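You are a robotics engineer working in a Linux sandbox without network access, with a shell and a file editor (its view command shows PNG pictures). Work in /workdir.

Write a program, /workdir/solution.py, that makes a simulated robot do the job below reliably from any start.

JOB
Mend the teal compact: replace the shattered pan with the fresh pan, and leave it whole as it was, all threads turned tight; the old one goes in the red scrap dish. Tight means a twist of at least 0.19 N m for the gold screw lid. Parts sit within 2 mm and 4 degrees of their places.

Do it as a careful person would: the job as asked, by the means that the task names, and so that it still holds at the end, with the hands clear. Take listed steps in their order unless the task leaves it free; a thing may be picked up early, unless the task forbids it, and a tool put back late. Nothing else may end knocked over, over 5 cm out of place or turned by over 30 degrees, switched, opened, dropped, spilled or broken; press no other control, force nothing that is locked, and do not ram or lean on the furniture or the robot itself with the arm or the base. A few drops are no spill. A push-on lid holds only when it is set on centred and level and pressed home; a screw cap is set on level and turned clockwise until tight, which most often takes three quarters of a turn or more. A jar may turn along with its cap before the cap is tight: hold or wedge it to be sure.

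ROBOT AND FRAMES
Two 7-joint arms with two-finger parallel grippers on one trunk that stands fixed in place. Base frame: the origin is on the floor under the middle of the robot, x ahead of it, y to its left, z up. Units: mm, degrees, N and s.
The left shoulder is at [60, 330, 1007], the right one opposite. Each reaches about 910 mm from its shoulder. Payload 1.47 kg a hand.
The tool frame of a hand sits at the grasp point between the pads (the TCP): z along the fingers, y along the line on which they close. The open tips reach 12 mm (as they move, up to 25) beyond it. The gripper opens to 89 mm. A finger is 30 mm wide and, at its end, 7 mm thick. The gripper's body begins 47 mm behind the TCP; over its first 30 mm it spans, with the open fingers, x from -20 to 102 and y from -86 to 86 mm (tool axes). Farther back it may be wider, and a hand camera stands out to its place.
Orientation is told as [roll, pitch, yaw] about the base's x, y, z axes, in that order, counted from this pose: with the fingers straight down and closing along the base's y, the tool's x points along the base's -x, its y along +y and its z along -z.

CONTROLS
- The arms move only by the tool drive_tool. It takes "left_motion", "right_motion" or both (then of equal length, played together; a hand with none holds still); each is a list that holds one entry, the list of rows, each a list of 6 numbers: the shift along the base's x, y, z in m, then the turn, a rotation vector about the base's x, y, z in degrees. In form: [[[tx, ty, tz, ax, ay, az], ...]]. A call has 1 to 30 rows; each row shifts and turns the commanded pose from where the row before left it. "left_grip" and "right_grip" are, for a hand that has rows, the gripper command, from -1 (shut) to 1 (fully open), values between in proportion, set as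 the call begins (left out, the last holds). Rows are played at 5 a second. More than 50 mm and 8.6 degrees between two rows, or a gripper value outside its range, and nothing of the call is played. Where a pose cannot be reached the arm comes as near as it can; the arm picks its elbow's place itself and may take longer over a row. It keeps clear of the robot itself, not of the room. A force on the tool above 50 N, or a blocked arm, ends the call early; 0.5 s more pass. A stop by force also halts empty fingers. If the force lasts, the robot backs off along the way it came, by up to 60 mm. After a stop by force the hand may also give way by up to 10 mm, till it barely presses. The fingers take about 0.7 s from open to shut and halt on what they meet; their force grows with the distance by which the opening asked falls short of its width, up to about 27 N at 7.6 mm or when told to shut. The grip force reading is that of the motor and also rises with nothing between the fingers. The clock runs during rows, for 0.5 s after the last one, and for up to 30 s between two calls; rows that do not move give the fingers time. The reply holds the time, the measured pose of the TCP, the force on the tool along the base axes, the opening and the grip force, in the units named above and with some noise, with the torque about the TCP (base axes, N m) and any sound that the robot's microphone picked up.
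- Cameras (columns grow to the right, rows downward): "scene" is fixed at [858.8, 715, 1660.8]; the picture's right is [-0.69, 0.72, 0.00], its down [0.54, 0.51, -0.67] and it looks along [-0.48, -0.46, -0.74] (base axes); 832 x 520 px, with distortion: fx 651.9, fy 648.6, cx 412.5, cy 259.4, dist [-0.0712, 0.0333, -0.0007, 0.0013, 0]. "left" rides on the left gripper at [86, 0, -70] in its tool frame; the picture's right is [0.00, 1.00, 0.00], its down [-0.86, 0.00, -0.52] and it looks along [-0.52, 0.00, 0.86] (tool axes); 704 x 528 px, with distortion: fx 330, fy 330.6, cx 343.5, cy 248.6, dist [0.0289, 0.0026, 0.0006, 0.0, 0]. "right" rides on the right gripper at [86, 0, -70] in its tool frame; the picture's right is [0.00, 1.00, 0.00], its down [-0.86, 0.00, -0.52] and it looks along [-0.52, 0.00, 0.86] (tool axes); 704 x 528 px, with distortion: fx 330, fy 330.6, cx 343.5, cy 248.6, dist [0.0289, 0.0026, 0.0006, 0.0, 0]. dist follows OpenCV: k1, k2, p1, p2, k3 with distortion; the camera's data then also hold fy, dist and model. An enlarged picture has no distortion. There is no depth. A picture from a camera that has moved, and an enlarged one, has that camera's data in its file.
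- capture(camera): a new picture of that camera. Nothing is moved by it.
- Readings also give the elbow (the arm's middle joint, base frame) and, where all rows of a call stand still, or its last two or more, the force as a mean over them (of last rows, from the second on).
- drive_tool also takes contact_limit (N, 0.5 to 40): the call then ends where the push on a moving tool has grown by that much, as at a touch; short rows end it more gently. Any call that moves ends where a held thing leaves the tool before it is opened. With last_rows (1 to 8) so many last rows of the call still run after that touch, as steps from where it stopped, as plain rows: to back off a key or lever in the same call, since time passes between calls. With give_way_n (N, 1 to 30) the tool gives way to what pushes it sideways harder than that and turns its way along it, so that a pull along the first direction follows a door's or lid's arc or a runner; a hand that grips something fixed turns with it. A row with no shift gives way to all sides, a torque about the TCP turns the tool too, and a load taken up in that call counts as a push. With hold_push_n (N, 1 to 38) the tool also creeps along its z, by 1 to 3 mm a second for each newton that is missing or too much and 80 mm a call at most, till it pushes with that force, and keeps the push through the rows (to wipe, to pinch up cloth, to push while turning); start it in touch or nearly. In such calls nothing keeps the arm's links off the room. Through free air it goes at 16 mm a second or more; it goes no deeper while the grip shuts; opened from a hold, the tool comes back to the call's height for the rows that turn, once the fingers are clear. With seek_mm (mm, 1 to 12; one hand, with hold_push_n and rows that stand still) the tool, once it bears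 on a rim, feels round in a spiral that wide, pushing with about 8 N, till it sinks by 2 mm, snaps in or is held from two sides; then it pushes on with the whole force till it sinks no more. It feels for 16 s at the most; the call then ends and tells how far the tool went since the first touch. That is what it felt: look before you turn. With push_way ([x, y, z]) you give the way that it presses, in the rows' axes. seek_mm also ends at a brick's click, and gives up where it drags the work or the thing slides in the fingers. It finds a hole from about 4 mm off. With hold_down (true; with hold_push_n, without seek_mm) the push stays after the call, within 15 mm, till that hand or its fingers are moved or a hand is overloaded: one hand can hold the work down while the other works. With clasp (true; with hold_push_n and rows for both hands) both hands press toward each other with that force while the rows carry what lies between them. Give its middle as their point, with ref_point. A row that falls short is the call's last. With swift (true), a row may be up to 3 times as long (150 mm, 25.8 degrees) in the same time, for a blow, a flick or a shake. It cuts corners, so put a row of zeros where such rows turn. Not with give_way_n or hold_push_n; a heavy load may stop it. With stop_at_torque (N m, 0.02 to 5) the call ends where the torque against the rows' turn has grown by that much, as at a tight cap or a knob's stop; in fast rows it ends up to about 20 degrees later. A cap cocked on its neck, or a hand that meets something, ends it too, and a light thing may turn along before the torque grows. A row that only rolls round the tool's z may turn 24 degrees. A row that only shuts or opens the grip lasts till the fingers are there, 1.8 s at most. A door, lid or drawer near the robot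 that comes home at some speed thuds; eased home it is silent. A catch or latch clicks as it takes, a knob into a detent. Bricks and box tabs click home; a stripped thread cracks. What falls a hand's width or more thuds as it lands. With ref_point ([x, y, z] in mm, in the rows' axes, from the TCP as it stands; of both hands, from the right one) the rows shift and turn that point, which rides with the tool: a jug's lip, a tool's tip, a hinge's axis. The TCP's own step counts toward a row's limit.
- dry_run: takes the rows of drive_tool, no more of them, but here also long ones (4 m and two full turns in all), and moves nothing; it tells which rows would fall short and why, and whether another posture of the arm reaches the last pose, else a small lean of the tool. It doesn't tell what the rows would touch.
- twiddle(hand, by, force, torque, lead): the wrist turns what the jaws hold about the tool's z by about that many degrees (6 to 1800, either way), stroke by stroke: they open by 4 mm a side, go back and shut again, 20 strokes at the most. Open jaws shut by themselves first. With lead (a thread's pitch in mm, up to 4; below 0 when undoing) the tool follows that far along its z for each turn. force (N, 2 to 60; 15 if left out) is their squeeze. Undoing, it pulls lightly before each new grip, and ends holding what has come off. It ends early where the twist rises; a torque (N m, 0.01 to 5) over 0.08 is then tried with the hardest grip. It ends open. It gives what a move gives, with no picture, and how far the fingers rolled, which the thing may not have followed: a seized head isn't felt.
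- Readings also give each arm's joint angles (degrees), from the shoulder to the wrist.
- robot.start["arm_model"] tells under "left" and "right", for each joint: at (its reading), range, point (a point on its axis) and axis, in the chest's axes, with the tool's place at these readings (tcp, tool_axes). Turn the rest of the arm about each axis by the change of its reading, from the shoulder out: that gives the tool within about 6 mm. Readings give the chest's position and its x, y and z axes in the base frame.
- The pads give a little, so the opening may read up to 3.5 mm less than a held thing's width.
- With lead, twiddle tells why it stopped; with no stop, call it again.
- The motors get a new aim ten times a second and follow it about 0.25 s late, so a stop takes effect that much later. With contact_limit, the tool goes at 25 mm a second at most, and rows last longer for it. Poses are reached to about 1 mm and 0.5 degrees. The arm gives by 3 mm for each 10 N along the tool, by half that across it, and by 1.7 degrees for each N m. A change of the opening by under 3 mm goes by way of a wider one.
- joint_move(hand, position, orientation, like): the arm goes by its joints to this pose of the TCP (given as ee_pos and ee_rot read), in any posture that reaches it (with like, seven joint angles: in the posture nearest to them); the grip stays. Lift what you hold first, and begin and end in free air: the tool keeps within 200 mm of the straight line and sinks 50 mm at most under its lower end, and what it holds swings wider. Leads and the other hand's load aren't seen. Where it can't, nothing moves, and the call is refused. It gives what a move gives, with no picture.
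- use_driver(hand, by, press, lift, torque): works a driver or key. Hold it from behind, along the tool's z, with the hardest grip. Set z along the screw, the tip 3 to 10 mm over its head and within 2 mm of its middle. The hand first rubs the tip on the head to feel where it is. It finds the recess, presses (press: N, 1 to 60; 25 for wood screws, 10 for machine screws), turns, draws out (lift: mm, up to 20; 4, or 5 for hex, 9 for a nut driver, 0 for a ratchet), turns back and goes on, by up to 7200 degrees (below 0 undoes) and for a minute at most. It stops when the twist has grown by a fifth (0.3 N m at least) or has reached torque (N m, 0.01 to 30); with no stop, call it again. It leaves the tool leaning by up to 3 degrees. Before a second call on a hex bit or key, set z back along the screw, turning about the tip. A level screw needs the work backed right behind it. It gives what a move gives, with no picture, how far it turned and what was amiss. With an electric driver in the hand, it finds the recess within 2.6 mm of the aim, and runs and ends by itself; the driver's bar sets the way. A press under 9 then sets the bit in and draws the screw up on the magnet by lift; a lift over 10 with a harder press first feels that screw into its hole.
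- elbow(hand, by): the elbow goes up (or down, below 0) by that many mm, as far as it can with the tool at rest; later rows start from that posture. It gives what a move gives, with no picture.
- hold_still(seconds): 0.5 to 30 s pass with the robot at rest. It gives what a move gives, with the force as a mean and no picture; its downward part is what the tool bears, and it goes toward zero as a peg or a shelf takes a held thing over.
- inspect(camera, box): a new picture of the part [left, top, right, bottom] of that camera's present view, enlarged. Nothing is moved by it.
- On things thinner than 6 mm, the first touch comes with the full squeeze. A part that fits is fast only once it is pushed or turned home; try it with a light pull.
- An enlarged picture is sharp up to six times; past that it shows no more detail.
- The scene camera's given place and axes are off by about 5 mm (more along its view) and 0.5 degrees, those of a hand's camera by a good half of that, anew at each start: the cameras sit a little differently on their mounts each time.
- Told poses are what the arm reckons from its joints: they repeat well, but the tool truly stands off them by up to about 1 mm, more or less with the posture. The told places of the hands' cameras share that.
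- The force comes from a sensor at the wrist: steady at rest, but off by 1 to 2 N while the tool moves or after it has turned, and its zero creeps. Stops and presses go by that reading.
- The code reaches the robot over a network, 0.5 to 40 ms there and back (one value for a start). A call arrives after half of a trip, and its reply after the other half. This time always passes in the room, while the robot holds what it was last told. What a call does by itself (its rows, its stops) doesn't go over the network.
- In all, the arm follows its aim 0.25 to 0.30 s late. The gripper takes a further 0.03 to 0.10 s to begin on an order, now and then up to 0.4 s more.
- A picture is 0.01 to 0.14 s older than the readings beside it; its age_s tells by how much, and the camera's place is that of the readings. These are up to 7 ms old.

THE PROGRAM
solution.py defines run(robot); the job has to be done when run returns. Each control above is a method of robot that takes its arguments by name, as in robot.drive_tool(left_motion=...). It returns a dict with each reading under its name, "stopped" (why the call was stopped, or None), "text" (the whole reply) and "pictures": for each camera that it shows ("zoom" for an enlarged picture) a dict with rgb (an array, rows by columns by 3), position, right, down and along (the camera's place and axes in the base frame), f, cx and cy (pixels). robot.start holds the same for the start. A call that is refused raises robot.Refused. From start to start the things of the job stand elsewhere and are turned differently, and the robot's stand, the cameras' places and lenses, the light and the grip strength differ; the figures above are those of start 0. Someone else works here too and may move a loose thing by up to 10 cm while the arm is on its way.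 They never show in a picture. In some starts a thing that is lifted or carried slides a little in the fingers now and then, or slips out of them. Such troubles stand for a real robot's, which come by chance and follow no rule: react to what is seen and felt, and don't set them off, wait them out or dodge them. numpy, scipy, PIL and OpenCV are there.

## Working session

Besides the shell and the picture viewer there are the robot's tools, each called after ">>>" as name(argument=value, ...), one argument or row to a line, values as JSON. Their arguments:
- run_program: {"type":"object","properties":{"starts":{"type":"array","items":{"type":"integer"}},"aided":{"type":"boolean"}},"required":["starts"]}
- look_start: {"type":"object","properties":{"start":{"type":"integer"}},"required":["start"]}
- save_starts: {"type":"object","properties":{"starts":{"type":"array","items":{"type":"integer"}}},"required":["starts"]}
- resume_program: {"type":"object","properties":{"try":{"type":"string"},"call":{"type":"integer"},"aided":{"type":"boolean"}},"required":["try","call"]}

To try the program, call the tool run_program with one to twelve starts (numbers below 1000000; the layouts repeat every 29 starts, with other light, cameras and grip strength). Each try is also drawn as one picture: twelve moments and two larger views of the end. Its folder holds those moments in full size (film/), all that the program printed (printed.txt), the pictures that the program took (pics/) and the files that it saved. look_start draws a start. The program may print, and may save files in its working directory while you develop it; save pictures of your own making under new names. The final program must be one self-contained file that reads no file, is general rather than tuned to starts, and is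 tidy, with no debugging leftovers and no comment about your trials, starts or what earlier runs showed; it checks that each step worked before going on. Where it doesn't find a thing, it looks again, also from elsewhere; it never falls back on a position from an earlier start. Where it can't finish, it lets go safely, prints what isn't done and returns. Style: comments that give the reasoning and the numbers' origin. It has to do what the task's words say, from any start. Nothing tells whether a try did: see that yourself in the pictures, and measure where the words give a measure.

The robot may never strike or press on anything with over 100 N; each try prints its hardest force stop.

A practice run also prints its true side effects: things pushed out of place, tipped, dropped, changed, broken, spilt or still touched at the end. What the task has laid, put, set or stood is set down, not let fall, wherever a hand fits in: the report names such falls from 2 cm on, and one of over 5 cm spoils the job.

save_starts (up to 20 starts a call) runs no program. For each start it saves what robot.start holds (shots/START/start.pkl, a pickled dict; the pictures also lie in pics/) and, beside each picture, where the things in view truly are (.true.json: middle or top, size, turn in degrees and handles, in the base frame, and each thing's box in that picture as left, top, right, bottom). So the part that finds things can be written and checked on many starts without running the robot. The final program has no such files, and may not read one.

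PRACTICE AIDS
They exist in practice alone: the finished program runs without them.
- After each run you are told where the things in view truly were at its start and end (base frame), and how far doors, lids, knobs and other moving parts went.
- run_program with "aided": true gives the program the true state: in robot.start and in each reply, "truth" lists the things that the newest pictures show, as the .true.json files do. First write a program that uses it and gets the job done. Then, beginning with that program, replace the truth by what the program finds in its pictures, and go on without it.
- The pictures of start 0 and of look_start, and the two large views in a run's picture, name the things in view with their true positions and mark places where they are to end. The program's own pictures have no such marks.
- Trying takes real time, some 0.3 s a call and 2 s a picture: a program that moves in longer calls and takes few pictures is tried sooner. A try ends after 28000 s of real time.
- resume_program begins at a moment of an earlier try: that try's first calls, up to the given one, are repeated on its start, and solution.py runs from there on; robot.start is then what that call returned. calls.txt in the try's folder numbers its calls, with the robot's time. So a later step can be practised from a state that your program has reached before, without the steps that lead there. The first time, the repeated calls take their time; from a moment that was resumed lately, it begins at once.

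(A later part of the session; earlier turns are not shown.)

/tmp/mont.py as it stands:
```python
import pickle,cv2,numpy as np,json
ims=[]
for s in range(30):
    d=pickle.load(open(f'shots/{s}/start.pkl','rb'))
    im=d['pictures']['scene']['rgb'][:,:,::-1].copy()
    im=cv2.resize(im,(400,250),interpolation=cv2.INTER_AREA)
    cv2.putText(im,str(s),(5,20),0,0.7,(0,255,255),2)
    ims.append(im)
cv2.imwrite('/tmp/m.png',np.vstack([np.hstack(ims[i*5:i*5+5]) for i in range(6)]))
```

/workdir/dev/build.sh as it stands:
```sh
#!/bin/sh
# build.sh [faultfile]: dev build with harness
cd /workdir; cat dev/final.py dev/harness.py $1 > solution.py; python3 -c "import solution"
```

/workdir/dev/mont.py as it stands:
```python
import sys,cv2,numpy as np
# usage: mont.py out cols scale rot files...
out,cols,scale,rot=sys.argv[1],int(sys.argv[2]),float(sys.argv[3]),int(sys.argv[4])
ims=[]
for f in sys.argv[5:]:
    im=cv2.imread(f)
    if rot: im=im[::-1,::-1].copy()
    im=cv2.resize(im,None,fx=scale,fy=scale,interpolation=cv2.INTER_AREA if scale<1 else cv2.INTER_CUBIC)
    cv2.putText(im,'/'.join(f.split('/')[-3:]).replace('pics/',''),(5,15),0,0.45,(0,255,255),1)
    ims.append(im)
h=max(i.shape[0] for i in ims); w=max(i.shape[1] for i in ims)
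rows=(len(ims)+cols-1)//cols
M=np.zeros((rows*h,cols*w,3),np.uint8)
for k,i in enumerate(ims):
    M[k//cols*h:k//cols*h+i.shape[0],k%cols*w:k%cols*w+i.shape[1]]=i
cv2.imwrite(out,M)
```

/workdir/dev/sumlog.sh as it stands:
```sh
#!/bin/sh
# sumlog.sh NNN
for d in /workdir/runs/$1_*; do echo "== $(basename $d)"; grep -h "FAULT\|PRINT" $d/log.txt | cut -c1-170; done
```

>>> run_program(
  starts=[214788,715482,309122,862745],
  aided=true,
)

```text
start 214788: the program ran to its end; ended at 273 s after 217 calls; force stops 0; side effects: none; picture: runs/062_start214788/film.png
truly, at the start (base frame, mm): fresh pan middle [628.0, 65.0, 780.0], turned -90.0 degrees; gold screw lid middle [628.0, -50.0, 786.0], turned -90.0 degrees; shattered pan middle [628.0, -50.0, 784.0], turned -90.0 degrees; scrap dish top [616.0, -175.0, 772.0], turned -90.0 degrees; red scrap dish middle [616.0, -175.0, 776.0], turned -90.0 degrees; small work board middle [588.0, -50.0, 767.0], turned -90.0 degrees; teal compact middle [628.0, -50.0, 775.0], turned -90.0 degrees
truly, at the end (base frame, mm): fresh pan middle [628.0, -49.0, 784.0], turned -92.0 degrees; gold screw lid middle [628.0, -49.0, 786.0], turned -89.0 degrees; shattered pan middle [615.0, -173.0, 777.0], turned -90.0 degrees; scrap dish top [616.0, -174.0, 772.0], turned -90.0 degrees; red scrap dish middle [616.0, -174.0, 776.0], turned -90.0 degrees; small work board middle [588.0, -49.0, 767.0], turned -90.0 degrees; teal compact middle [628.0, -49.0, 775.0], turned -91.0 degrees
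truly, parts that move: palette lid turns from 0 (shut) to 180 (open) degrees: 180 at the start, 180 to 180 on the way, 180 at the end
While trying to take off the gold lid: the lid is still on its thread.
The compact is mended; its lid was tightened with 0.29 N m.

start 715482: the program ran to its end; ended at 363 s after 295 calls; force stops 0; side effects: none; picture: runs/062_start715482/film.png
truly, at the start (base frame, mm): fresh pan middle [628.0, 165.0, 780.0], turned -90.0 degrees; gold screw lid middle [628.0, 50.0, 786.0], turned -90.0 degrees; shattered pan middle [628.0, 50.0, 784.0], turned -90.0 degrees; scrap dish top [616.0, -75.0, 772.0], turned -90.0 degrees; red scrap dish middle [616.0, -75.0, 776.0], turned -90.0 degrees; small work board middle [588.0, 50.0, 767.0], turned -90.0 degrees; teal compact middle [628.0, 50.0, 775.0], turned -90.0 degrees
truly, at the end (base frame, mm): fresh pan middle [629.0, 50.0, 784.0], turned -91.0 degrees; gold screw lid middle [629.0, 50.0, 786.0], turned -57.0 degrees; shattered pan middle [619.0, -74.0, 777.0], turned -89.0 degrees; scrap dish top [617.0, -75.0, 772.0], turned -90.0 degrees; red scrap dish middle [617.0, -75.0, 776.0], turned -90.0 degrees; small work board middle [589.0, 50.0, 767.0], turned -90.0 degrees; teal compact middle [629.0, 50.0, 775.0], turned -91.0 degrees
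truly, parts that move: palette lid turns from 0 (shut) to 180 (open) degrees: 180 at the start, 180 to 180 on the way, 180 at the end
While trying to take off the gold lid: the lid is still on its thread.
While trying to put the shattered pan in the red dish: the dish is not where it was.
The compact is mended; its lid was tightened with 0.28 N m.

start 309122: the program ran to its end; ended at 354 s after 287 calls; force stops 0; side effects: none; picture: runs/062_start309122/film.png
truly, at the start (base frame, mm): fresh pan middle [678.0, 115.0, 780.0], turned -90.0 degrees; gold screw lid middle [678.0, 0.0, 786.0], turned -90.0 degrees; shattered pan middle [678.0, 0.0, 784.0], turned -90.0 degrees; scrap dish top [666.0, -125.0, 772.0], turned -90.0 degrees; red scrap dish middle [666.0, -125.0, 776.0], turned -90.0 degrees; small work board middle [638.0, 0.0, 767.0], turned -90.0 degrees; teal compact middle [678.0, 0.0, 775.0], turned -90.0 degrees
truly, at the end (base frame, mm): fresh pan middle [679.0, -1.0, 784.0], turned -90.0 degrees; gold screw lid middle [679.0, -1.0, 786.0], turned 150.0 degrees; shattered pan middle [668.0, -125.0, 777.0], turned -91.0 degrees; scrap dish top [667.0, -126.0, 772.0], turned -90.0 degrees; red scrap dish middle [667.0, -126.0, 776.0], turned -90.0 degrees
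truly, parts that move: palette lid turns from 0 (shut) to 180 (open) degrees: 180 at the start, 180 to 180 on the way, 180 at the end
While trying to put the shattered pan in the red dish: the dish is not where it was.
While trying to set the fresh pan into the compact: the fresh pan did not come to rest at the expected height.
While trying to screw the gold lid on tight: the gold lid did not come to rest at the expected height.
The compact is mended; its lid was tightened with 0.28 N m.

start 862745: the program ran to its end; ended at 360 s after 295 calls; force stops 0; side effects: none; picture: runs/062_start862745/film.png
truly, at the start (base frame, mm): fresh pan middle [628.0, 115.0, 780.0], turned -90.0 degrees; gold screw lid middle [628.0, 0.0, 786.0], turned -90.0 degrees; shattered pan middle [628.0, 0.0, 784.0], turned -90.0 degrees; scrap dish top [616.0, -125.0, 772.0], turned -90.0 degrees; red scrap dish middle [616.0, -125.0, 776.0], turned -90.0 degrees; paper towel middle [823.0, -305.0, 761.0], its own corners [[802.0, -227.0, 764.0], [747.0, -333.0, 760.0], [845.0, -383.0, 760.0], [899.0, -277.0, 761.0]], 100% lying open; pan tamper middle [850.0, -445.0, 789.0], turned -75.0 degrees; sticky note middle [816.0, -116.0, 773.0], its own corners [[778.0, -81.0, 774.0], [781.0, -154.0, 772.0], [854.0, -151.0, 772.0], [851.0, -77.0, 774.0]], 100% lying open; teal compact middle [628.0, 0.0, 775.0], turned -90.0 degrees; small work board middle [588.0, 0.0, 767.0], turned -90.0 degrees; palette lid middle [841.0, -108.0, 770.0], turned to 180.0 degrees (shut 0.0, open 180.0); peach highlighter pan middle [792.0, -46.0, 771.0], turned -87.0 degrees; sticky note middle [868.0, -113.0, 773.0], its own corners [[829.0, -79.0, 774.0], [833.0, -152.0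, 772.0], [907.0, -147.0, 772.0], [902.0, -74.0, 775.0]], 100% lying open; copper highlighter pan middle [823.0, -44.0, 771.0], turned -87.0 degrees
truly, at the end (base frame, mm): fresh pan middle [628.0, 0.0, 784.0], turned -87.0 degrees; gold screw lid middle [629.0, 0.0, 786.0], turned -82.0 degrees; shattered pan middle [619.0, -127.0, 777.0], turned -90.0 degrees; scrap dish top [617.0, -125.0, 772.0], turned -90.0 degrees; red scrap dish middle [617.0, -125.0, 776.0], turned -90.0 degrees; small work board middle [589.0, 0.0, 767.0], turned -90.0 degrees
truly, parts that move: palette lid turns from 0 (shut) to 180 (open) degrees: 180 at the start, 180 to 180 on the way, 180 at the end
While trying to take off the gold lid: the lid is still on its thread.
While trying to put the shattered pan in the red dish: the dish is not where it was.
While trying to set the fresh pan into the compact: the fresh pan left the fingers.
While trying to set the fresh pan into the compact: the fresh pan did not come to rest at the expected height.
The compact is mended; its lid was tightened with 0.28 N m.
```

```bash
cd /workdir && cp dev/final.py solution.py && sh dev/sumlog.sh 062
```

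```text
== 062_start214788
FAULT short stroke
PRINT While trying to take off the gold lid: the lid is still on its thread.
FAULT wrong place fresh pan [-1.4 44.3  0. ]
FAULT offset fresh pan [0.  3.4 0. ]
FAULT wrong place gold lid [ 78.  -42.6   0. ]
FAULT offset gold lid [-1.2  3.4  0. ]
PRINT The compact is mended; its lid was tightened with 0.29 N m.
== 062_start309122
FAULT wrong dish [10.5 46.3  0. ]
PRINT While trying to put the shattered pan in the red dish: the dish is not where it was.
FAULT wrong place fresh pan [-45.3  64.8   0. ]
FAULT offset fresh pan [-0.2  2.8  0. ]
PRINT While trying to set the fresh pan into the compact: the fresh pan did not come to rest at the expected height.
FAULT wrong place gold lid [ 17.5 -43.8   0. ]
FAULT offset gold lid [ 3.5 -2.1  0. ]
PRINT While trying to screw the gold lid on tight: the gold lid did not come to rest at the expected height.
PRINT The compact is mended; its lid was tightened with 0.28 N m.
== 062_start715482
FAULT short stroke
PRINT While trying to take off the gold lid: the lid is still on its thread.
FAULT wrong dish [  0.6 -38.3   0. ]
PRINT While trying to put the shattered pan in the red dish: the dish is not where it was.
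FAULT wrong place fresh pan [ 55.3 -18.1   0. ]
FAULT offset fresh pan [1.6 3.4 0. ]
FAULT wrong place gold lid [ 54.8 -75.3   0. ]
FAULT offset gold lid [2.5 2.5 0. ]
PRINT The compact is mended; its lid was tightened with 0.28 N m.
== 062_start862745
FAULT short stroke
PRINT While trying to take off the gold lid: the lid is still on its thread.
FAULT wrong dish [-59.3  30.6   0. ]
PRINT While trying to put the shattered pan in the red dish: the dish is not where it was.
FAULT wrong place fresh pan [  5.1 -70.3   0. ]
PRINT While trying to set the fresh pan into the compact: the fresh pan left the fingers.
FAULT offset fresh pan [0.4 4.9 0. ]
PRINT While trying to set the fresh pan into the compact: the fresh pan did not come to rest at the expected height.
FAULT wrong place gold lid [ -7.2 -49.1   0. ]
FAULT offset gold lid [2.6 1.1 0. ]
PRINT The compact is mended; its lid was tightened with 0.28 N m.
```

```bash
cd /workdir && cmp dev/final.py solution.py && grep -c "truth\|harness" solution.py; grep -n "open(\|import " solution.py
```

```text
0
11:import itertools
12:import math
13:import operator
14:from collections import namedtuple
15:from contextlib import suppress
17:import cv2
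18:import numpy as np
19:from scipy.signal import fftconvolve
20:from scipy.spatial.transform import Rotation
```

>>> run_program(
  starts=[403117,418650,429384,441902,463275,478019,492846,507731,523468,539105,551920,574363],
)

```text
start 403117: the program ran to its end; ended at 257 s after 207 calls; force stops 0; side effects: none; picture: runs/063_start403117/film.png
truly, at the start (base frame, mm): fresh pan middle [678.0, 115.0, 780.0], turned -90.0 degrees; gold screw lid middle [678.0, 0.0, 786.0], turned -90.0 degrees; shattered pan middle [678.0, 0.0, 784.0], turned -90.0 degrees; scrap dish top [666.0, -125.0, 772.0], turned -90.0 degrees; red scrap dish middle [666.0, -125.0, 776.0], turned -90.0 degrees; small work board middle [638.0, 0.0, 767.0], turned -90.0 degrees; teal compact middle [678.0, 0.0, 775.0], turned -90.0 degrees
truly, at the end (base frame, mm): fresh pan middle [679.0, 0.0, 784.0], turned -91.0 degrees; gold screw lid middle [679.0, 0.0, 786.0], turned 117.0 degrees; shattered pan middle [666.0, -129.0, 777.0], turned -90.0 degrees; scrap dish top [667.0, -125.0, 772.0], turned -90.0 degrees; red scrap dish middle [667.0, -125.0, 776.0], turned -90.0 degrees
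truly, parts that move: palette lid turns from 0 (shut) to 180 (open) degrees: 180 at the start, 180 to 180 on the way, 180 at the end
The compact is mended; its lid was tightened with 0.28 N m.

start 418650: the program ran to its end; ended at 202 s after 161 calls; force stops 0; side effects: none; picture: runs/063_start418650/film.png
truly, at the start (base frame, mm): fresh pan middle [678.0, 215.0, 780.0], turned -90.0 degrees; gold screw lid middle [678.0, 100.0, 786.0], turned -90.0 degrees; shattered pan middle [678.0, 100.0, 784.0], turned -90.0 degrees; scrap dish top [666.0, -25.0, 772.0], turned -90.0 degrees; small work board middle [638.0, 100.0, 767.0], turned -90.0 degrees; teal compact middle [678.0, 100.0, 775.0], turned -90.0 degrees; red scrap dish middle [666.0, -25.0, 776.0], turned -90.0 degrees
truly, at the end (base frame, mm): fresh pan middle [678.0, 101.0, 784.0], turned -92.0 degrees; gold screw lid middle [677.0, 101.0, 786.0], turned 119.0 degrees; shattered pan middle [666.0, -24.0, 777.0], turned -90.0 degrees; scrap dish top [665.0, -24.0, 772.0], turned -90.0 degrees; small work board middle [637.0, 101.0, 767.0], turned -90.0 degrees; teal compact middle [677.0, 101.0, 775.0], turned -91.0 degrees
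truly, parts that move: palette lid turns from 0 (shut) to 180 (open) degrees: 180 at the start, 180 to 180 on the way, 180 at the end
The compact is mended; its lid was tightened with 0.28 N m.

start 429384: the program ran to its end; ended at 238 s after 193 calls; force stops 0; side effects: none; picture: runs/063_start429384/film.png
truly, at the start (base frame, mm): fresh pan middle [628.0, 115.0, 780.0], turned -90.0 degrees; gold screw lid middle [628.0, 0.0, 786.0], turned -90.0 degrees; shattered pan middle [628.0, 0.0, 784.0], turned -90.0 degrees; scrap dish top [616.0, -125.0, 772.0], turned -90.0 degrees; red scrap dish middle [616.0, -125.0, 776.0], turned -90.0 degrees; small work board middle [588.0, 0.0, 767.0], turned -90.0 degrees; teal compact middle [628.0, 0.0, 775.0], turned -90.0 degrees
truly, at the end (base frame, mm): fresh pan middle [628.0, 0.0, 784.0], turned -90.0 degrees; gold screw lid middle [628.0, 0.0, 786.0], turned 117.0 degrees; shattered pan middle [617.0, -126.0, 777.0], turned -89.0 degrees; scrap dish top [616.0, -125.0, 772.0], turned -90.0 degrees; red scrap dish middle [616.0, -125.0, 776.0], turned -90.0 degrees; small work board middle [588.0, 0.0, 767.0], turned -90.0 degrees
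truly, parts that move: palette lid turns from 0 (shut) to 180 (open) degrees: 180 at the start, 180 to 180 on the way, 180 at the end
The compact is mended; its lid was tightened with 0.28 N m.

start 441902: the program ran to its end; ended at 204 s after 164 calls; force stops 0; side effects: none; picture: runs/063_start441902/film.png
truly, at the start (base frame, mm): fresh pan middle [678.0, 215.0, 780.0], turned -90.0 degrees; gold screw lid middle [678.0, 100.0, 786.0], turned -90.0 degrees; shattered pan middle [678.0, 100.0, 784.0], turned -90.0 degrees; scrap dish top [666.0, -25.0, 772.0], turned -90.0 degrees; red scrap dish middle [666.0, -25.0, 776.0], turned -90.0 degrees; small work board middle [638.0, 100.0, 767.0], turned -90.0 degrees; teal compact middle [678.0, 100.0, 775.0], turned -90.0 degrees
truly, at the end (base frame, mm): fresh pan middle [678.0, 99.0, 784.0], turned -91.0 degrees; gold screw lid middle [678.0, 99.0, 786.0], turned 92.0 degrees; shattered pan middle [669.0, -24.0, 777.0], turned -89.0 degrees; scrap dish top [666.0, -26.0, 772.0], turned -90.0 degrees; small work board middle [638.0, 99.0, 767.0], turned -90.0 degrees; teal compact middle [678.0, 99.0, 775.0], turned -91.0 degrees
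truly, parts that move: palette lid turns from 0 (shut) to 180 (open) degrees: 180 at the start, 180 to 180 on the way, 180 at the end
The compact is mended; its lid was tightened with 0.31 N m.

start 463275: the program ran to its end; ended at 215 s after 167 calls; force stops 0; side effects: none; picture: runs/063_start463275/film.png
truly, at the start (base frame, mm): fresh pan middle [678.0, 215.0, 780.0], turned -90.0 degrees; gold screw lid middle [678.0, 100.0, 786.0], turned -90.0 degrees; shattered pan middle [678.0, 100.0, 784.0], turned -90.0 degrees; scrap dish top [666.0, -25.0, 772.0], turned -90.0 degrees; small work board middle [638.0, 100.0, 767.0], turned -90.0 degrees; teal compact middle [678.0, 100.0, 775.0], turned -90.0 degrees; red scrap dish middle [666.0, -25.0, 776.0], turned -90.0 degrees
truly, at the end (base frame, mm): fresh pan middle [679.0, 99.0, 784.0], turned -91.0 degrees; gold screw lid middle [679.0, 100.0, 786.0], turned 109.0 degrees; shattered pan middle [667.0, -28.0, 777.0], turned -89.0 degrees; scrap dish top [667.0, -25.0, 772.0], turned -90.0 degrees; small work board middle [639.0, 100.0, 767.0], turned -90.0 degrees; teal compact middle [679.0, 100.0, 775.0], turned -91.0 degrees
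truly, parts that move: palette lid turns from 0 (shut) to 180 (open) degrees: 180 at the start, 180 to 180 on the way, 180 at the end
The compact is mended; its lid was tightened with 0.28 N m.

start 478019: the program ran to its end; ended at 225 s after 183 calls; force stops 0; side effects: none; picture: runs/063_start478019/film.png
truly, at the start (base frame, mm): fresh pan middle [678.0, 215.0, 780.0], turned -90.0 degrees; gold screw lid middle [678.0, 100.0, 786.0], turned -90.0 degrees; shattered pan middle [678.0, 100.0, 784.0], turned -90.0 degrees; scrap dish top [666.0, -25.0, 772.0], turned -90.0 degrees; red scrap dish middle [666.0, -25.0, 776.0], turned -90.0 degrees; small work board middle [638.0, 100.0, 767.0], turned -90.0 degrees; teal compact middle [678.0, 100.0, 775.0], turned -90.0 degrees
truly, at the end (base frame, mm): fresh pan middle [679.0, 100.0, 784.0], turned -102.0 degrees; gold screw lid middle [679.0, 100.0, 786.0], turned 119.0 degrees; shattered pan middle [667.0, -27.0, 777.0], turned -91.0 degrees; scrap dish top [667.0, -25.0, 772.0], turned -90.0 degrees; small work board middle [639.0, 100.0, 767.0], turned -90.0 degrees; teal compact middle [679.0, 100.0, 775.0], turned -91.0 degrees
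truly, parts that move: palette lid turns from 0 (shut) to 180 (open) degrees: 180 at the start, 180 to 180 on the way, 180 at the end
While trying to set the fresh pan into the compact: the fresh pan left the fingers.
While trying to set the fresh pan into the compact: the fresh pan left the fingers.
The compact is mended; its lid was tightened with 0.28 N m.

start 492846: the program ran to its end; ended at 229 s after 184 calls; force stops 0; side effects: none; picture: runs/063_start492846/film.png
truly, at the start (base frame, mm): fresh pan middle [628.0, 115.0, 780.0], turned -90.0 degrees; gold screw lid middle [628.0, 0.0, 786.0], turned -90.0 degrees; shattered pan middle [628.0, 0.0, 784.0], turned -90.0 degrees; scrap dish top [616.0, -125.0, 772.0], turned -90.0 degrees; red scrap dish middle [616.0, -125.0, 776.0], turned -90.0 degrees; small work board middle [588.0, 0.0, 767.0], turned -90.0 degrees; teal compact middle [628.0, 0.0, 775.0], turned -90.0 degrees
truly, at the end (base frame, mm): fresh pan middle [628.0, -1.0, 784.0], turned -90.0 degrees; gold screw lid middle [628.0, 0.0, 786.0], turned 90.0 degrees; shattered pan middle [616.0, -127.0, 777.0], turned -90.0 degrees; scrap dish top [616.0, -125.0, 772.0], turned -90.0 degrees; red scrap dish middle [616.0, -125.0, 776.0], turned -90.0 degrees; small work board middle [588.0, 0.0, 767.0], turned -90.0 degrees
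truly, parts that move: palette lid turns from 0 (shut) to 180 (open) degrees: 180 at the start, 180 to 180 on the way, 180 at the end
The compact is mended; its lid was tightened with 0.28 N m.

start 507731: the program ran to its end; ended at 231 s after 180 calls; force stops 0; side effects: none; picture: runs/063_start507731/film.png
truly, at the start (base frame, mm): fresh pan middle [678.0, 115.0, 780.0], turned -90.0 degrees; gold screw lid middle [678.0, 0.0, 786.0], turned -90.0 degrees; shattered pan middle [678.0, 0.0, 784.0], turned -90.0 degrees; scrap dish top [666.0, -125.0, 772.0], turned -90.0 degrees; red scrap dish middle [666.0, -125.0, 776.0], turned -90.0 degrees; small work board middle [638.0, 0.0, 767.0], turned -90.0 degrees; teal compact middle [678.0, 0.0, 775.0], turned -90.0 degrees
truly, at the end (base frame, mm): fresh pan middle [677.0, -1.0, 784.0], turned -92.0 degrees; gold screw lid middle [678.0, -1.0, 786.0], turned 104.0 degrees; shattered pan middle [667.0, -127.0, 777.0], turned -89.0 degrees; scrap dish top [666.0, -126.0, 772.0], turned -90.0 degrees; red scrap dish middle [666.0, -126.0, 776.0], turned -90.0 degrees
truly, parts that move: palette lid turns from 0 (shut) to 180 (open) degrees: 180 at the start, 180 to 180 on the way, 180 at the end
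The compact is mended; its lid was tightened with 0.30 N m.

start 523468: the program ran to its end; ended at 206 s after 165 calls; force stops 0; side effects: none; picture: runs/063_start523468/film.png
truly, at the start (base frame, mm): fresh pan middle [628.0, 65.0, 780.0], turned -90.0 degrees; gold screw lid middle [628.0, -50.0, 786.0], turned -90.0 degrees; shattered pan middle [628.0, -50.0, 784.0], turned -90.0 degrees; scrap dish top [616.0, -175.0, 772.0], turned -90.0 degrees; red scrap dish middle [616.0, -175.0, 776.0], turned -90.0 degrees; small work board middle [588.0, -50.0, 767.0], turned -90.0 degrees; teal compact middle [628.0, -50.0, 775.0], turned -90.0 degrees; peach highlighter pan middle [792.0, -96.0, 771.0], turned -87.0 degrees
truly, at the end (base frame, mm): fresh pan middle [629.0, -50.0, 784.0], turned -93.0 degrees; gold screw lid middle [629.0, -50.0, 786.0], turned -152.0 degrees; shattered pan middle [617.0, -174.0, 777.0], turned -89.0 degrees; scrap dish top [617.0, -175.0, 772.0], turned -90.0 degrees; red scrap dish middle [617.0, -175.0, 776.0], turned -90.0 degrees; small work board middle [589.0, -50.0, 767.0], turned -90.0 degrees; teal compact middle [629.0, -50.0, 775.0], turned -91.0 degrees
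truly, parts that move: palette lid turns from 0 (shut) to 180 (open) degrees: 180 at the start, 180 to 180 on the way, 180 at the end
The compact is mended; its lid was tightened with 0.29 N m.

start 539105: the program ran to its end; ended at 223 s after 182 calls; force stops 0; side effects: none; picture: runs/063_start539105/film.png
truly, at the start (base frame, mm): fresh pan middle [628.0, 115.0, 780.0], turned -90.0 degrees; gold screw lid middle [628.0, 0.0, 786.0], turned -90.0 degrees; shattered pan middle [628.0, 0.0, 784.0], turned -90.0 degrees; scrap dish top [616.0, -125.0, 772.0], turned -90.0 degrees; small work board middle [588.0, 0.0, 767.0], turned -90.0 degrees; red scrap dish middle [616.0, -125.0, 776.0], turned -90.0 degrees; teal compact middle [628.0, 0.0, 775.0], turned -90.0 degrees
truly, at the end (base frame, mm): fresh pan middle [629.0, 0.0, 784.0], turned -92.0 degrees; gold screw lid middle [628.0, 0.0, 786.0], turned 78.0 degrees; shattered pan middle [617.0, -127.0, 777.0], turned -89.0 degrees; scrap dish top [616.0, -125.0, 772.0], turned -90.0 degrees; red scrap dish middle [616.0, -125.0, 776.0], turned -90.0 degrees; small work board middle [588.0, 0.0, 767.0], turned -90.0 degrees
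truly, parts that move: palette lid turns from 0 (shut) to 180 (open) degrees: 180 at the start, 180 to 180 on the way, 180 at the end
The compact is mended; its lid was tightened with 0.29 N m.

start 551920: the program ran to its end; ended at 229 s after 182 calls; force stops 0; side effects: none; picture: runs/063_start551920/film.png
truly, at the start (base frame, mm): fresh pan middle [678.0, 115.0, 780.0], turned -90.0 degrees; gold screw lid middle [678.0, 0.0, 786.0], turned -90.0 degrees; shattered pan middle [678.0, 0.0, 784.0], turned -90.0 degrees; scrap dish top [666.0, -125.0, 772.0], turned -90.0 degrees; red scrap dish middle [666.0, -125.0, 776.0], turned -90.0 degrees; small work board middle [638.0, 0.0, 767.0], turned -90.0 degrees; teal compact middle [678.0, 0.0, 775.0], turned -90.0 degrees
truly, at the end (base frame, mm): fresh pan middle [677.0, 0.0, 784.0], turned -90.0 degrees; gold screw lid middle [678.0, 0.0, 786.0], turned 115.0 degrees; shattered pan middle [668.0, -126.0, 777.0], turned -89.0 degrees; scrap dish top [666.0, -125.0, 772.0], turned -90.0 degrees; red scrap dish middle [666.0, -125.0, 776.0], turned -90.0 degrees
truly, parts that move: palette lid turns from 0 (shut) to 180 (open) degrees: 180 at the start, 180 to 180 on the way, 180 at the end
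The compact is mended; its lid was tightened with 0.28 N m.

start 574363: the program ran to its end; ended at 191 s after 158 calls; force stops 0; side effects: none; picture: runs/063_start574363/film.png
truly, at the start (base frame, mm): fresh pan middle [628.0, 65.0, 780.0], turned -90.0 degrees; gold screw lid middle [628.0, -50.0, 786.0], turned -90.0 degrees; shattered pan middle [628.0, -50.0, 784.0], turned -90.0 degrees; scrap dish top [616.0, -175.0, 772.0], turned -90.0 degrees; small work board middle [588.0, -50.0, 767.0], turned -90.0 degrees; teal compact middle [628.0, -50.0, 775.0], turned -90.0 degrees; red scrap dish middle [616.0, -175.0, 776.0], turned -90.0 degrees
truly, at the end (base frame, mm): fresh pan middle [628.0, -50.0, 784.0], turned -91.0 degrees; gold screw lid middle [628.0, -50.0, 786.0], turned 165.0 degrees; shattered pan middle [618.0, -175.0, 777.0], turned -89.0 degrees; scrap dish top [616.0, -175.0, 772.0], turned -90.0 degrees; red scrap dish middle [616.0, -175.0, 776.0], turned -90.0 degrees; small work board middle [588.0, -50.0, 767.0], turned -90.0 degrees; teal compact middle [628.0, -50.0, 775.0], turned -91.0 degrees
truly, parts that move: palette lid turns from 0 (shut) to 180 (open) degrees: 180 at the start, 180 to 180 on the way, 180 at the end
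The compact is mended; its lid was tightened with 0.28 N m.
```

View /workdir/runs/063_start478019/film.png

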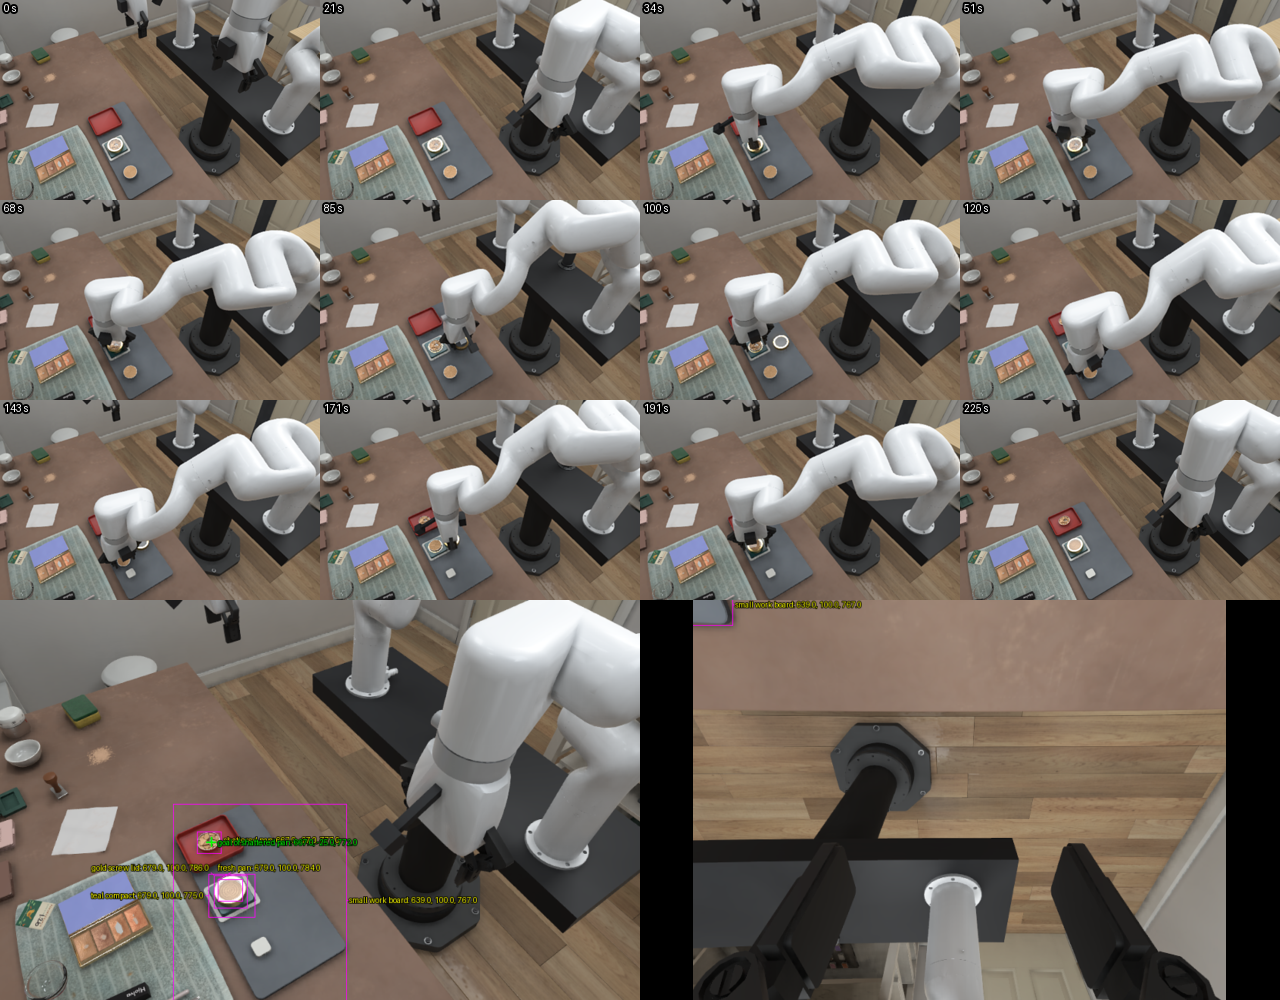

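```bash
cd /workdir; ls runs/063_start478019; sed -n 84,140p runs/063_start478019/calls.txt | cut -c1-160; ls runs/063_start478019/pics | grep png | tr '\n' ' '
```

```text
calls.txt
film
film.png
pics
printed.txt
solution.py
84 115.4 s capture
85 115.7 s inspect
86 116.1 s capture
87 116.2 s inspect
88 118.2 s drive_tool
89 118.2 s capture
90 118.5 s inspect
91 119.6 s drive_tool
92 121.4 s drive_tool
93 122.4 s drive_tool
94 124.3 s drive_tool
95 126.5 s drive_tool
96 127.3 s drive_tool
97 127.4 s capture
98 127.6 s inspect
99 128.7 s drive_tool
100 128.7 s capture
101 129.0 s inspect
102 130.1 s drive_tool
103 132.1 s drive_tool
104 133.1 s drive_tool
105 134.6 s drive_tool
106 136.0 s drive_tool
107 137.1 s drive_tool
108 138.4 s drive_tool
109 138.4 s capture
110 138.7 s inspect
111 139.8 s drive_tool
112 139.9 s capture
113 140.1 s inspect
114 141.3 s drive_tool
115 143.4 s drive_tool
116 144.4 s drive_tool
117 145.9 s drive_tool
118 147.5 s drive_tool
119 148.3 s drive_tool
120 148.3 s capture
121 148.4 s inspect
122 149.7 s drive_tool
123 149.8 s capture
124 149.8 s inspect
125 152.1 s drive_tool
126 153.3 s drive_tool
127 155.0 s drive_tool
128 156.3 s drive_tool
129 157.3 s drive_tool
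130 158.2 s drive_tool
131 158.9 s drive_tool
132 159.0 s capture
133 159.2 s inspect
134 162.0 s drive_tool
135 162.0 s capture
136 162.2 s inspect
137 163.4 s drive_tool
138 165.8 s drive_tool
139 166.7 s drive_tool
140 168.4 s drive_tool
000_left.png 000_right.png 000_scene.png 006_right.png 007_zoom.png 012_left.png 013_zoom.png 016_left.png 017_zoom.png 019_left.png 020_zoom.png 029_left.png 031_left.png 032_zoom.png 034_zoom.png 036_left.png 037_zoom.png 057_left.png 058_zoom.png 060_left.png 063_left.png 064_zoom.png 074_left.png 075_zoom.png 078_left.png 080_left.png 081_zoom.png 089_left.png 092_left.png 093_zoom.png 102_left.png 103_zoom.png 104_left.png 105_zoom.png 107_left.png 108_zoom.png 117_left.png 118_zoom.png 120_left.png 121_zoom.png 130_left.png 131_zoom.png 133_left.png 134_zoom.png 142_left.png 143_zoom.png 145_left.png 146_zoom.png 155_left.png 156_zoom.png 159_left.png 160_zoom.png 168_left.png 169_zoom.png 171_left.png 172_zoom.png 204_left.png 205_zoom.png 207_left.png 208_zoom.png 209_left.png 210_zoom.png 
```

```bash
cd /workdir && P=runs/063_start478019/pics; python3 dev/mont.py dev/m478019.png 3 0.75 0 $P/108_zoom.png $P/117_left.png $P/118_zoom.png $P/121_zoom.png $P/130_left.png $P/134_zoom.png $P/146_zoom.png $P/156_zoom.png $P/205_zoom.png; sh dev/build.sh
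```

```text
(no output)
```

View /workdir/dev/m478019.png

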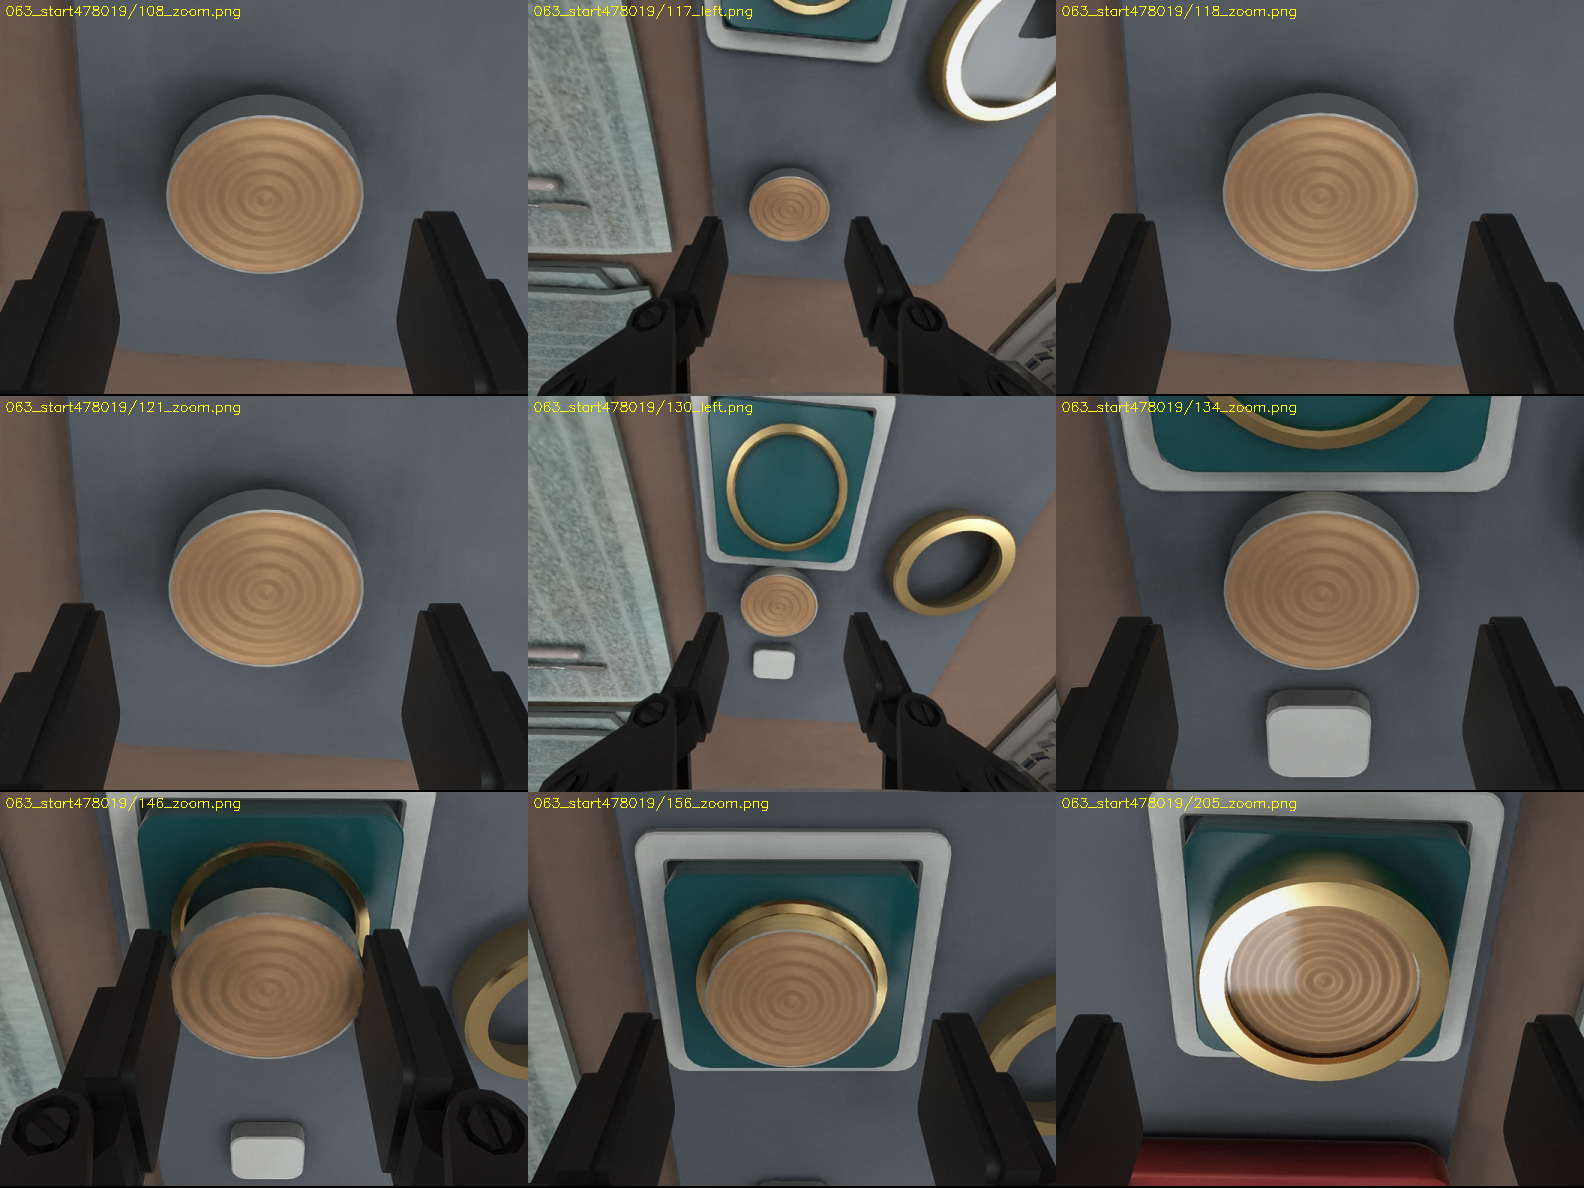

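>>> run_program(
  starts=[478019],
  aided=true,
)

```text
start 478019: the program ran to its end; ended at 208 s after 162 calls; force stops 0; side effects: none; picture: runs/064_start478019/film.png
truly, at the start (base frame, mm): fresh pan middle [678.0, 215.0, 780.0], turned -90.0 degrees; gold screw lid middle [678.0, 100.0, 786.0], turned -90.0 degrees; shattered pan middle [678.0, 100.0, 784.0], turned -90.0 degrees; scrap dish top [666.0, -25.0, 772.0], turned -90.0 degrees; red scrap dish middle [666.0, -25.0, 776.0], turned -90.0 degrees; small work board middle [638.0, 100.0, 767.0], turned -90.0 degrees; teal compact middle [678.0, 100.0, 775.0], turned -90.0 degrees
truly, at the end (base frame, mm): fresh pan middle [679.0, 100.0, 784.0], turned -91.0 degrees; gold screw lid middle [679.0, 100.0, 786.0], turned 106.0 degrees; shattered pan middle [668.0, -25.0, 777.0], turned -90.0 degrees; scrap dish top [666.0, -25.0, 772.0], turned -90.0 degrees; small work board middle [639.0, 100.0, 767.0], turned -90.0 degrees; teal compact middle [679.0, 100.0, 775.0], turned -91.0 degrees
truly, parts that move: palette lid turns from 0 (shut) to 180 (open) degrees: 180 at the start, 180 to 180 on the way, 180 at the end
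The compact is mended; its lid was tightened with 0.31 N m.
```

```bash
cd /workdir && cp dev/final.py solution.py && sed -n '/^88 /,/^131 /p' runs/064_start478019/log.txt | cut -c1-330
```

```text
88 l pick_up/locate/hover 118.5 [677.4, 217.6, 825.3] [-0.4, 0.2, 94.5] F [0.1, 0.3, 0.2] T 0.0 gap 57.6  
  LOOK l fresh pan [678.2 216.4 784.2] tilt 0.4 err [ 0.2  1.4 -0.8] q [0.87] mount [-2.2 -0.2  1.2]
91 l seat_fresh_pan/pick_up/close_in 119.9 [678.2, 216.1, 825.3] [0.1, -0.2, 94.5] F [0.2, -0.2, 0.0] T 0.01 gap 57.6  
92 l pick_up/close_in/come_down 121.9 [678.5, 216.7, 807.1] [0.1, -0.2, 94.5] F [-0.3, -0.4, 0.3] T 0.0 gap 57.6  
93 l pick_up/close_in/come_down 122.9 [678.1, 216.1, 802.2] [0.3, 0.3, 94.5] F [-0.2, 0.1, -0.1] T 0.0 gap 57.6  
94 l close_in/grip/set_gap 124.8 [678.1, 216.1, 802.3] [0.3, 0.2, 94.5] F [-0.3, 0.1, -0.1] T 0.0 gap 43.9 ['fresh [678.0, 215.0, 780.0] y-90.0 t1'] 
95 l pick_up/lift/rise 126.2 [678.0, 216.2, 821.8] [0.3, 0.3, 94.5] F [-0.1, 0.3, -0.5] T -0.01 gap 43.9 ['fresh [678.0, 215.0, 800.0] y-90.0 t1'] 
96 l sight_compact/stop_short_of/carry 127.2 [673.0, 161.1, 821.1] [-0.3, 0.1, 94.6] F [-0.1, -0.3, -0.3] T 0.01 gap 43.9 ['fresh [673.0, 160.0, 799.0] y-90.0 t2'] 
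98 inspect ['fresh [674.0, 160.0, 799.0] y-90.0 t2']
  LOOK l empty compact [678.4 100.9 781.7] tilt 1.0 err [ 0.4  0.9 -0.3] q [0.74] mount [-2.2 -0.2  1.2]
99 l seat_fresh_pan/set_down/carry 128.8 [679.1, 100.9, 821.5] [0.0, -0.1, 94.7] F [-0.2, 0.3, -0.3] T 0.0 gap 43.9 ['fresh [679.0, 100.0, 799.0] y-90.0 t1'] 
101 inspect ['fresh [679.0, 99.0, 799.0] y-90.0 t1']
  LOOK l fresh pan [678.9 100.9 803.6] tilt 1.4 err [-0.1  1.9 -0.4] q [0.7] mount [-2.2 -0.2  1.2]
102 l seat_fresh_pan/set_down/come_down 130.3 [677.5, 100.7, 815.8] [0.1, -0.1, 94.6] F [0.2, -0.1, -0.2] T 0.01 gap 43.9 ['fresh [678.0, 100.0, 794.0] y-90.0 t1'] 
103 l seat_fresh_pan/set_down/come_down 131.2 [678.5, 99.8, 810.9] [0.1, -0.1, 94.6] F [0.0, 0.0, 0.0] T 0.0 gap 43.9 ['fresh [679.0, 99.0, 789.0] y-90.0 t1'] 
104 l set_down/feel_down/rise 132.8 [678.6, 99.8, 808.0] [0.1, -0.1, 94.6] F [-0.1, -0.2, -0.1] T 0.0 gap 43.9 ['fresh [679.0, 99.0, 786.0] y-90.0 t1'] stopped in row 5 (left hand): the force on the tool changed by as much as was asked; the commanded pose now lies on the row's line, as far along as th
105 l set_down/feel_down/rise 133.9 [678.6, 99.5, 807.9] [0.1, -0.1, 94.6] F [-0.1, 0.0, -0.4] T 0.0 gap 43.6  stopped in row 3 (left hand): the force on the tool changed by as much as was asked; the commanded pose now lies on the row's line, as far along as th
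106 l let_go/release/set_gap 134.9 [678.6, 99.5, 807.9] [0.1, -0.1, 94.6] F [0.0, 0.1, -0.2] T -0.01 gap 57.6 ['fresh [678.0, 100.0, 784.0] y-91.0 t0'] 
107 l seat_fresh_pan/let_go/rise 135.8 [678.6, 100.3, 833.8] [0.0, 0.0, 94.6] F [0.0, -0.1, -0.3] T -0.01 gap 57.6  
108 l locate/hover 136.5 [677.8, 101.6, 829.7] [0.1, -0.1, 94.6] F [-0.1, -0.1, -0.1] T 0.0 gap 57.6  
  LOOK l fresh pan [678.6 100.7 788.7] tilt 0.1 err [ 0.6  0.7 -0.3] q [0.77] mount [-2.2 -0.2  1.2]
111 l pick_up/locate/hover 139.8 [589.7, 74.0, 823.5] [0.0, 0.3, 169.4] F [0.1, 0.4, 0.2] T 0.01 gap 70.5  
  LOOK l gold lid [589.8  74.6 781.3] tilt 0.3 err [-0.2  0.6 -0.7] q [0.89] mount [-2.2 -0.2  1.2]
114 l take_lid/pick_up/close_in 141.4 [590.6, 74.6, 823.2] [-0.1, -0.1, 169.2] F [0.3, 0.0, 0.2] T 0.0 gap 70.9  
115 l pick_up/close_in/come_down 143.8 [588.9, 74.8, 797.6] [-0.1, -0.2, 169.2] F [0.1, 0.0, -0.1] T 0.0 gap 70.9  
116 l pick_up/close_in/come_down 144.8 [590.2, 74.2, 792.1] [0.0, 0.3, 169.2] F [-0.1, 0.1, -0.1] T 0.0 gap 70.9  
117 l close_in/grip/set_gap 146.5 [590.1, 74.3, 792.0] [0.0, 0.3, 169.2] F [-0.2, 0.1, 0.0] T -0.01 gap 56.8  
118 l pick_up/lift/rise 148.1 [589.6, 74.8, 818.3] [0.1, 0.3, 169.2] F [-0.2, 0.0, -0.4] T 0.0 gap 56.8 ['screw [590.0, 75.0, 801.0] y-10.0 t0'] 
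119 l sight_compact/stop_short_of/carry 149.0 [620.3, 111.4, 818.2] [0.1, -0.2, 169.1] F [-0.2, 0.6, -0.1] T 0.0 gap 56.8 ['screw [620.0, 111.0, 801.0] y-10.0 t1'] 
120 capture ['screw [620.0, 111.0, 801.0] y-10.0 t0']
121 inspect ['screw [620.0, 111.0, 801.0] y-10.0 t1']
  LOOK l fresh pan [678.3 100.3 788.4] tilt 0.9 err [ 0.3  0.3 -0.6] q [0.88] mount [-2.2 -0.2  1.2]
122 l close_compact/set_down/carry 152.9 [678.4, 100.1, 818.3] [-0.1, 0.2, -80.6] F [-0.2, 0.1, -0.7] T -0.01 gap 56.8 ['screw [678.0, 100.0, 801.0] y100.0 t0'] 
124 inspect ['screw [679.0, 100.0, 801.0] y100.0 t0']
  LOOK l gold lid [678.8 101.3 807.4] tilt 0.5 err [-0.2  1.3 -0.6] q [0.9] mount [-2.2 -0.2  1.2]
125 l close_compact/set_down/come_down 154.5 [677.7, 99.3, 814.9] [-0.1, 0.2, -80.5] F [0.1, -0.1, 0.1] T -0.01 gap 56.8 ['screw [678.0, 99.0, 798.0] y100.0 t0'] 
126 l close_compact/set_down/come_down 155.4 [678.3, 98.8, 809.5] [0.3, -0.2, -80.5] F [0.1, 0.3, -0.2] T 0.0 gap 56.8 ['screw [679.0, 99.0, 793.0] y100.0 t1'] 
127 l set_down/feel_down/rise 157.4 [678.0, 99.7, 805.6] [0.2, -0.2, -80.5] F [0.0, 0.1, 0.4] T 0.0 gap 56.8 ['fresh [679.0, 99.0, 784.0] y-90.0 t0', 'screw [678.0, 99.0, 789.0] y100.0 t0', 'teal [678.0, 99.0, 775.0] y-90.0 t0'] stopped in row 7 (left hand): the force on the tool changed by as much as was asked; the commanded po
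128 l set_down/feel_down/rise 158.7 [678.1, 99.7, 805.4] [0.2, -0.2, -80.5] F [0.2, 0.2, 0.3] T 0.01 gap 56.8 ['screw [678.0, 99.0, 788.0] y100.0 t0', 'teal [679.0, 99.0, 775.0] y-90.0 t0'] stopped in row 4 (left hand): the force on the tool changed by as much as was asked; the commanded pose now lies on the row's line, as far a
129 l close_compact/screw_down/rise 159.4 [678.2, 99.8, 805.3] [0.2, -0.2, -80.5] F [-1.7, 0.8, 4.2] T 0.0 gap 56.8 ['screw [679.0, 99.0, 788.0] y100.0 t0'] 
130 l close_compact/screw_down/turn 169.6 [678.0, 99.8, 803.9] [0.2, -0.3, 69.6] F [-2.0, -1.3, 4.2] T 0.03 gap 56.8 ['fresh [678.0, 100.0, 784.0] y-91.0 t0', 'screw [678.0, 100.0, 787.0] y-110.0 t0', 'teal [678.0, 100.0, 775.0] y-90.0 t0'] 
131 l regrip/release/set_gap 171.2 [677.8, 99.8, 803.7] [0.2, -0.3, 69.6] F [0.1, 0.2, 0.1] T 0.0 gap 70.9  
```

```bash
cd /workdir && cmp dev/final.py solution.py && cmp solution.py runs/063_start403117/solution.py
```

```text
(no output)
```

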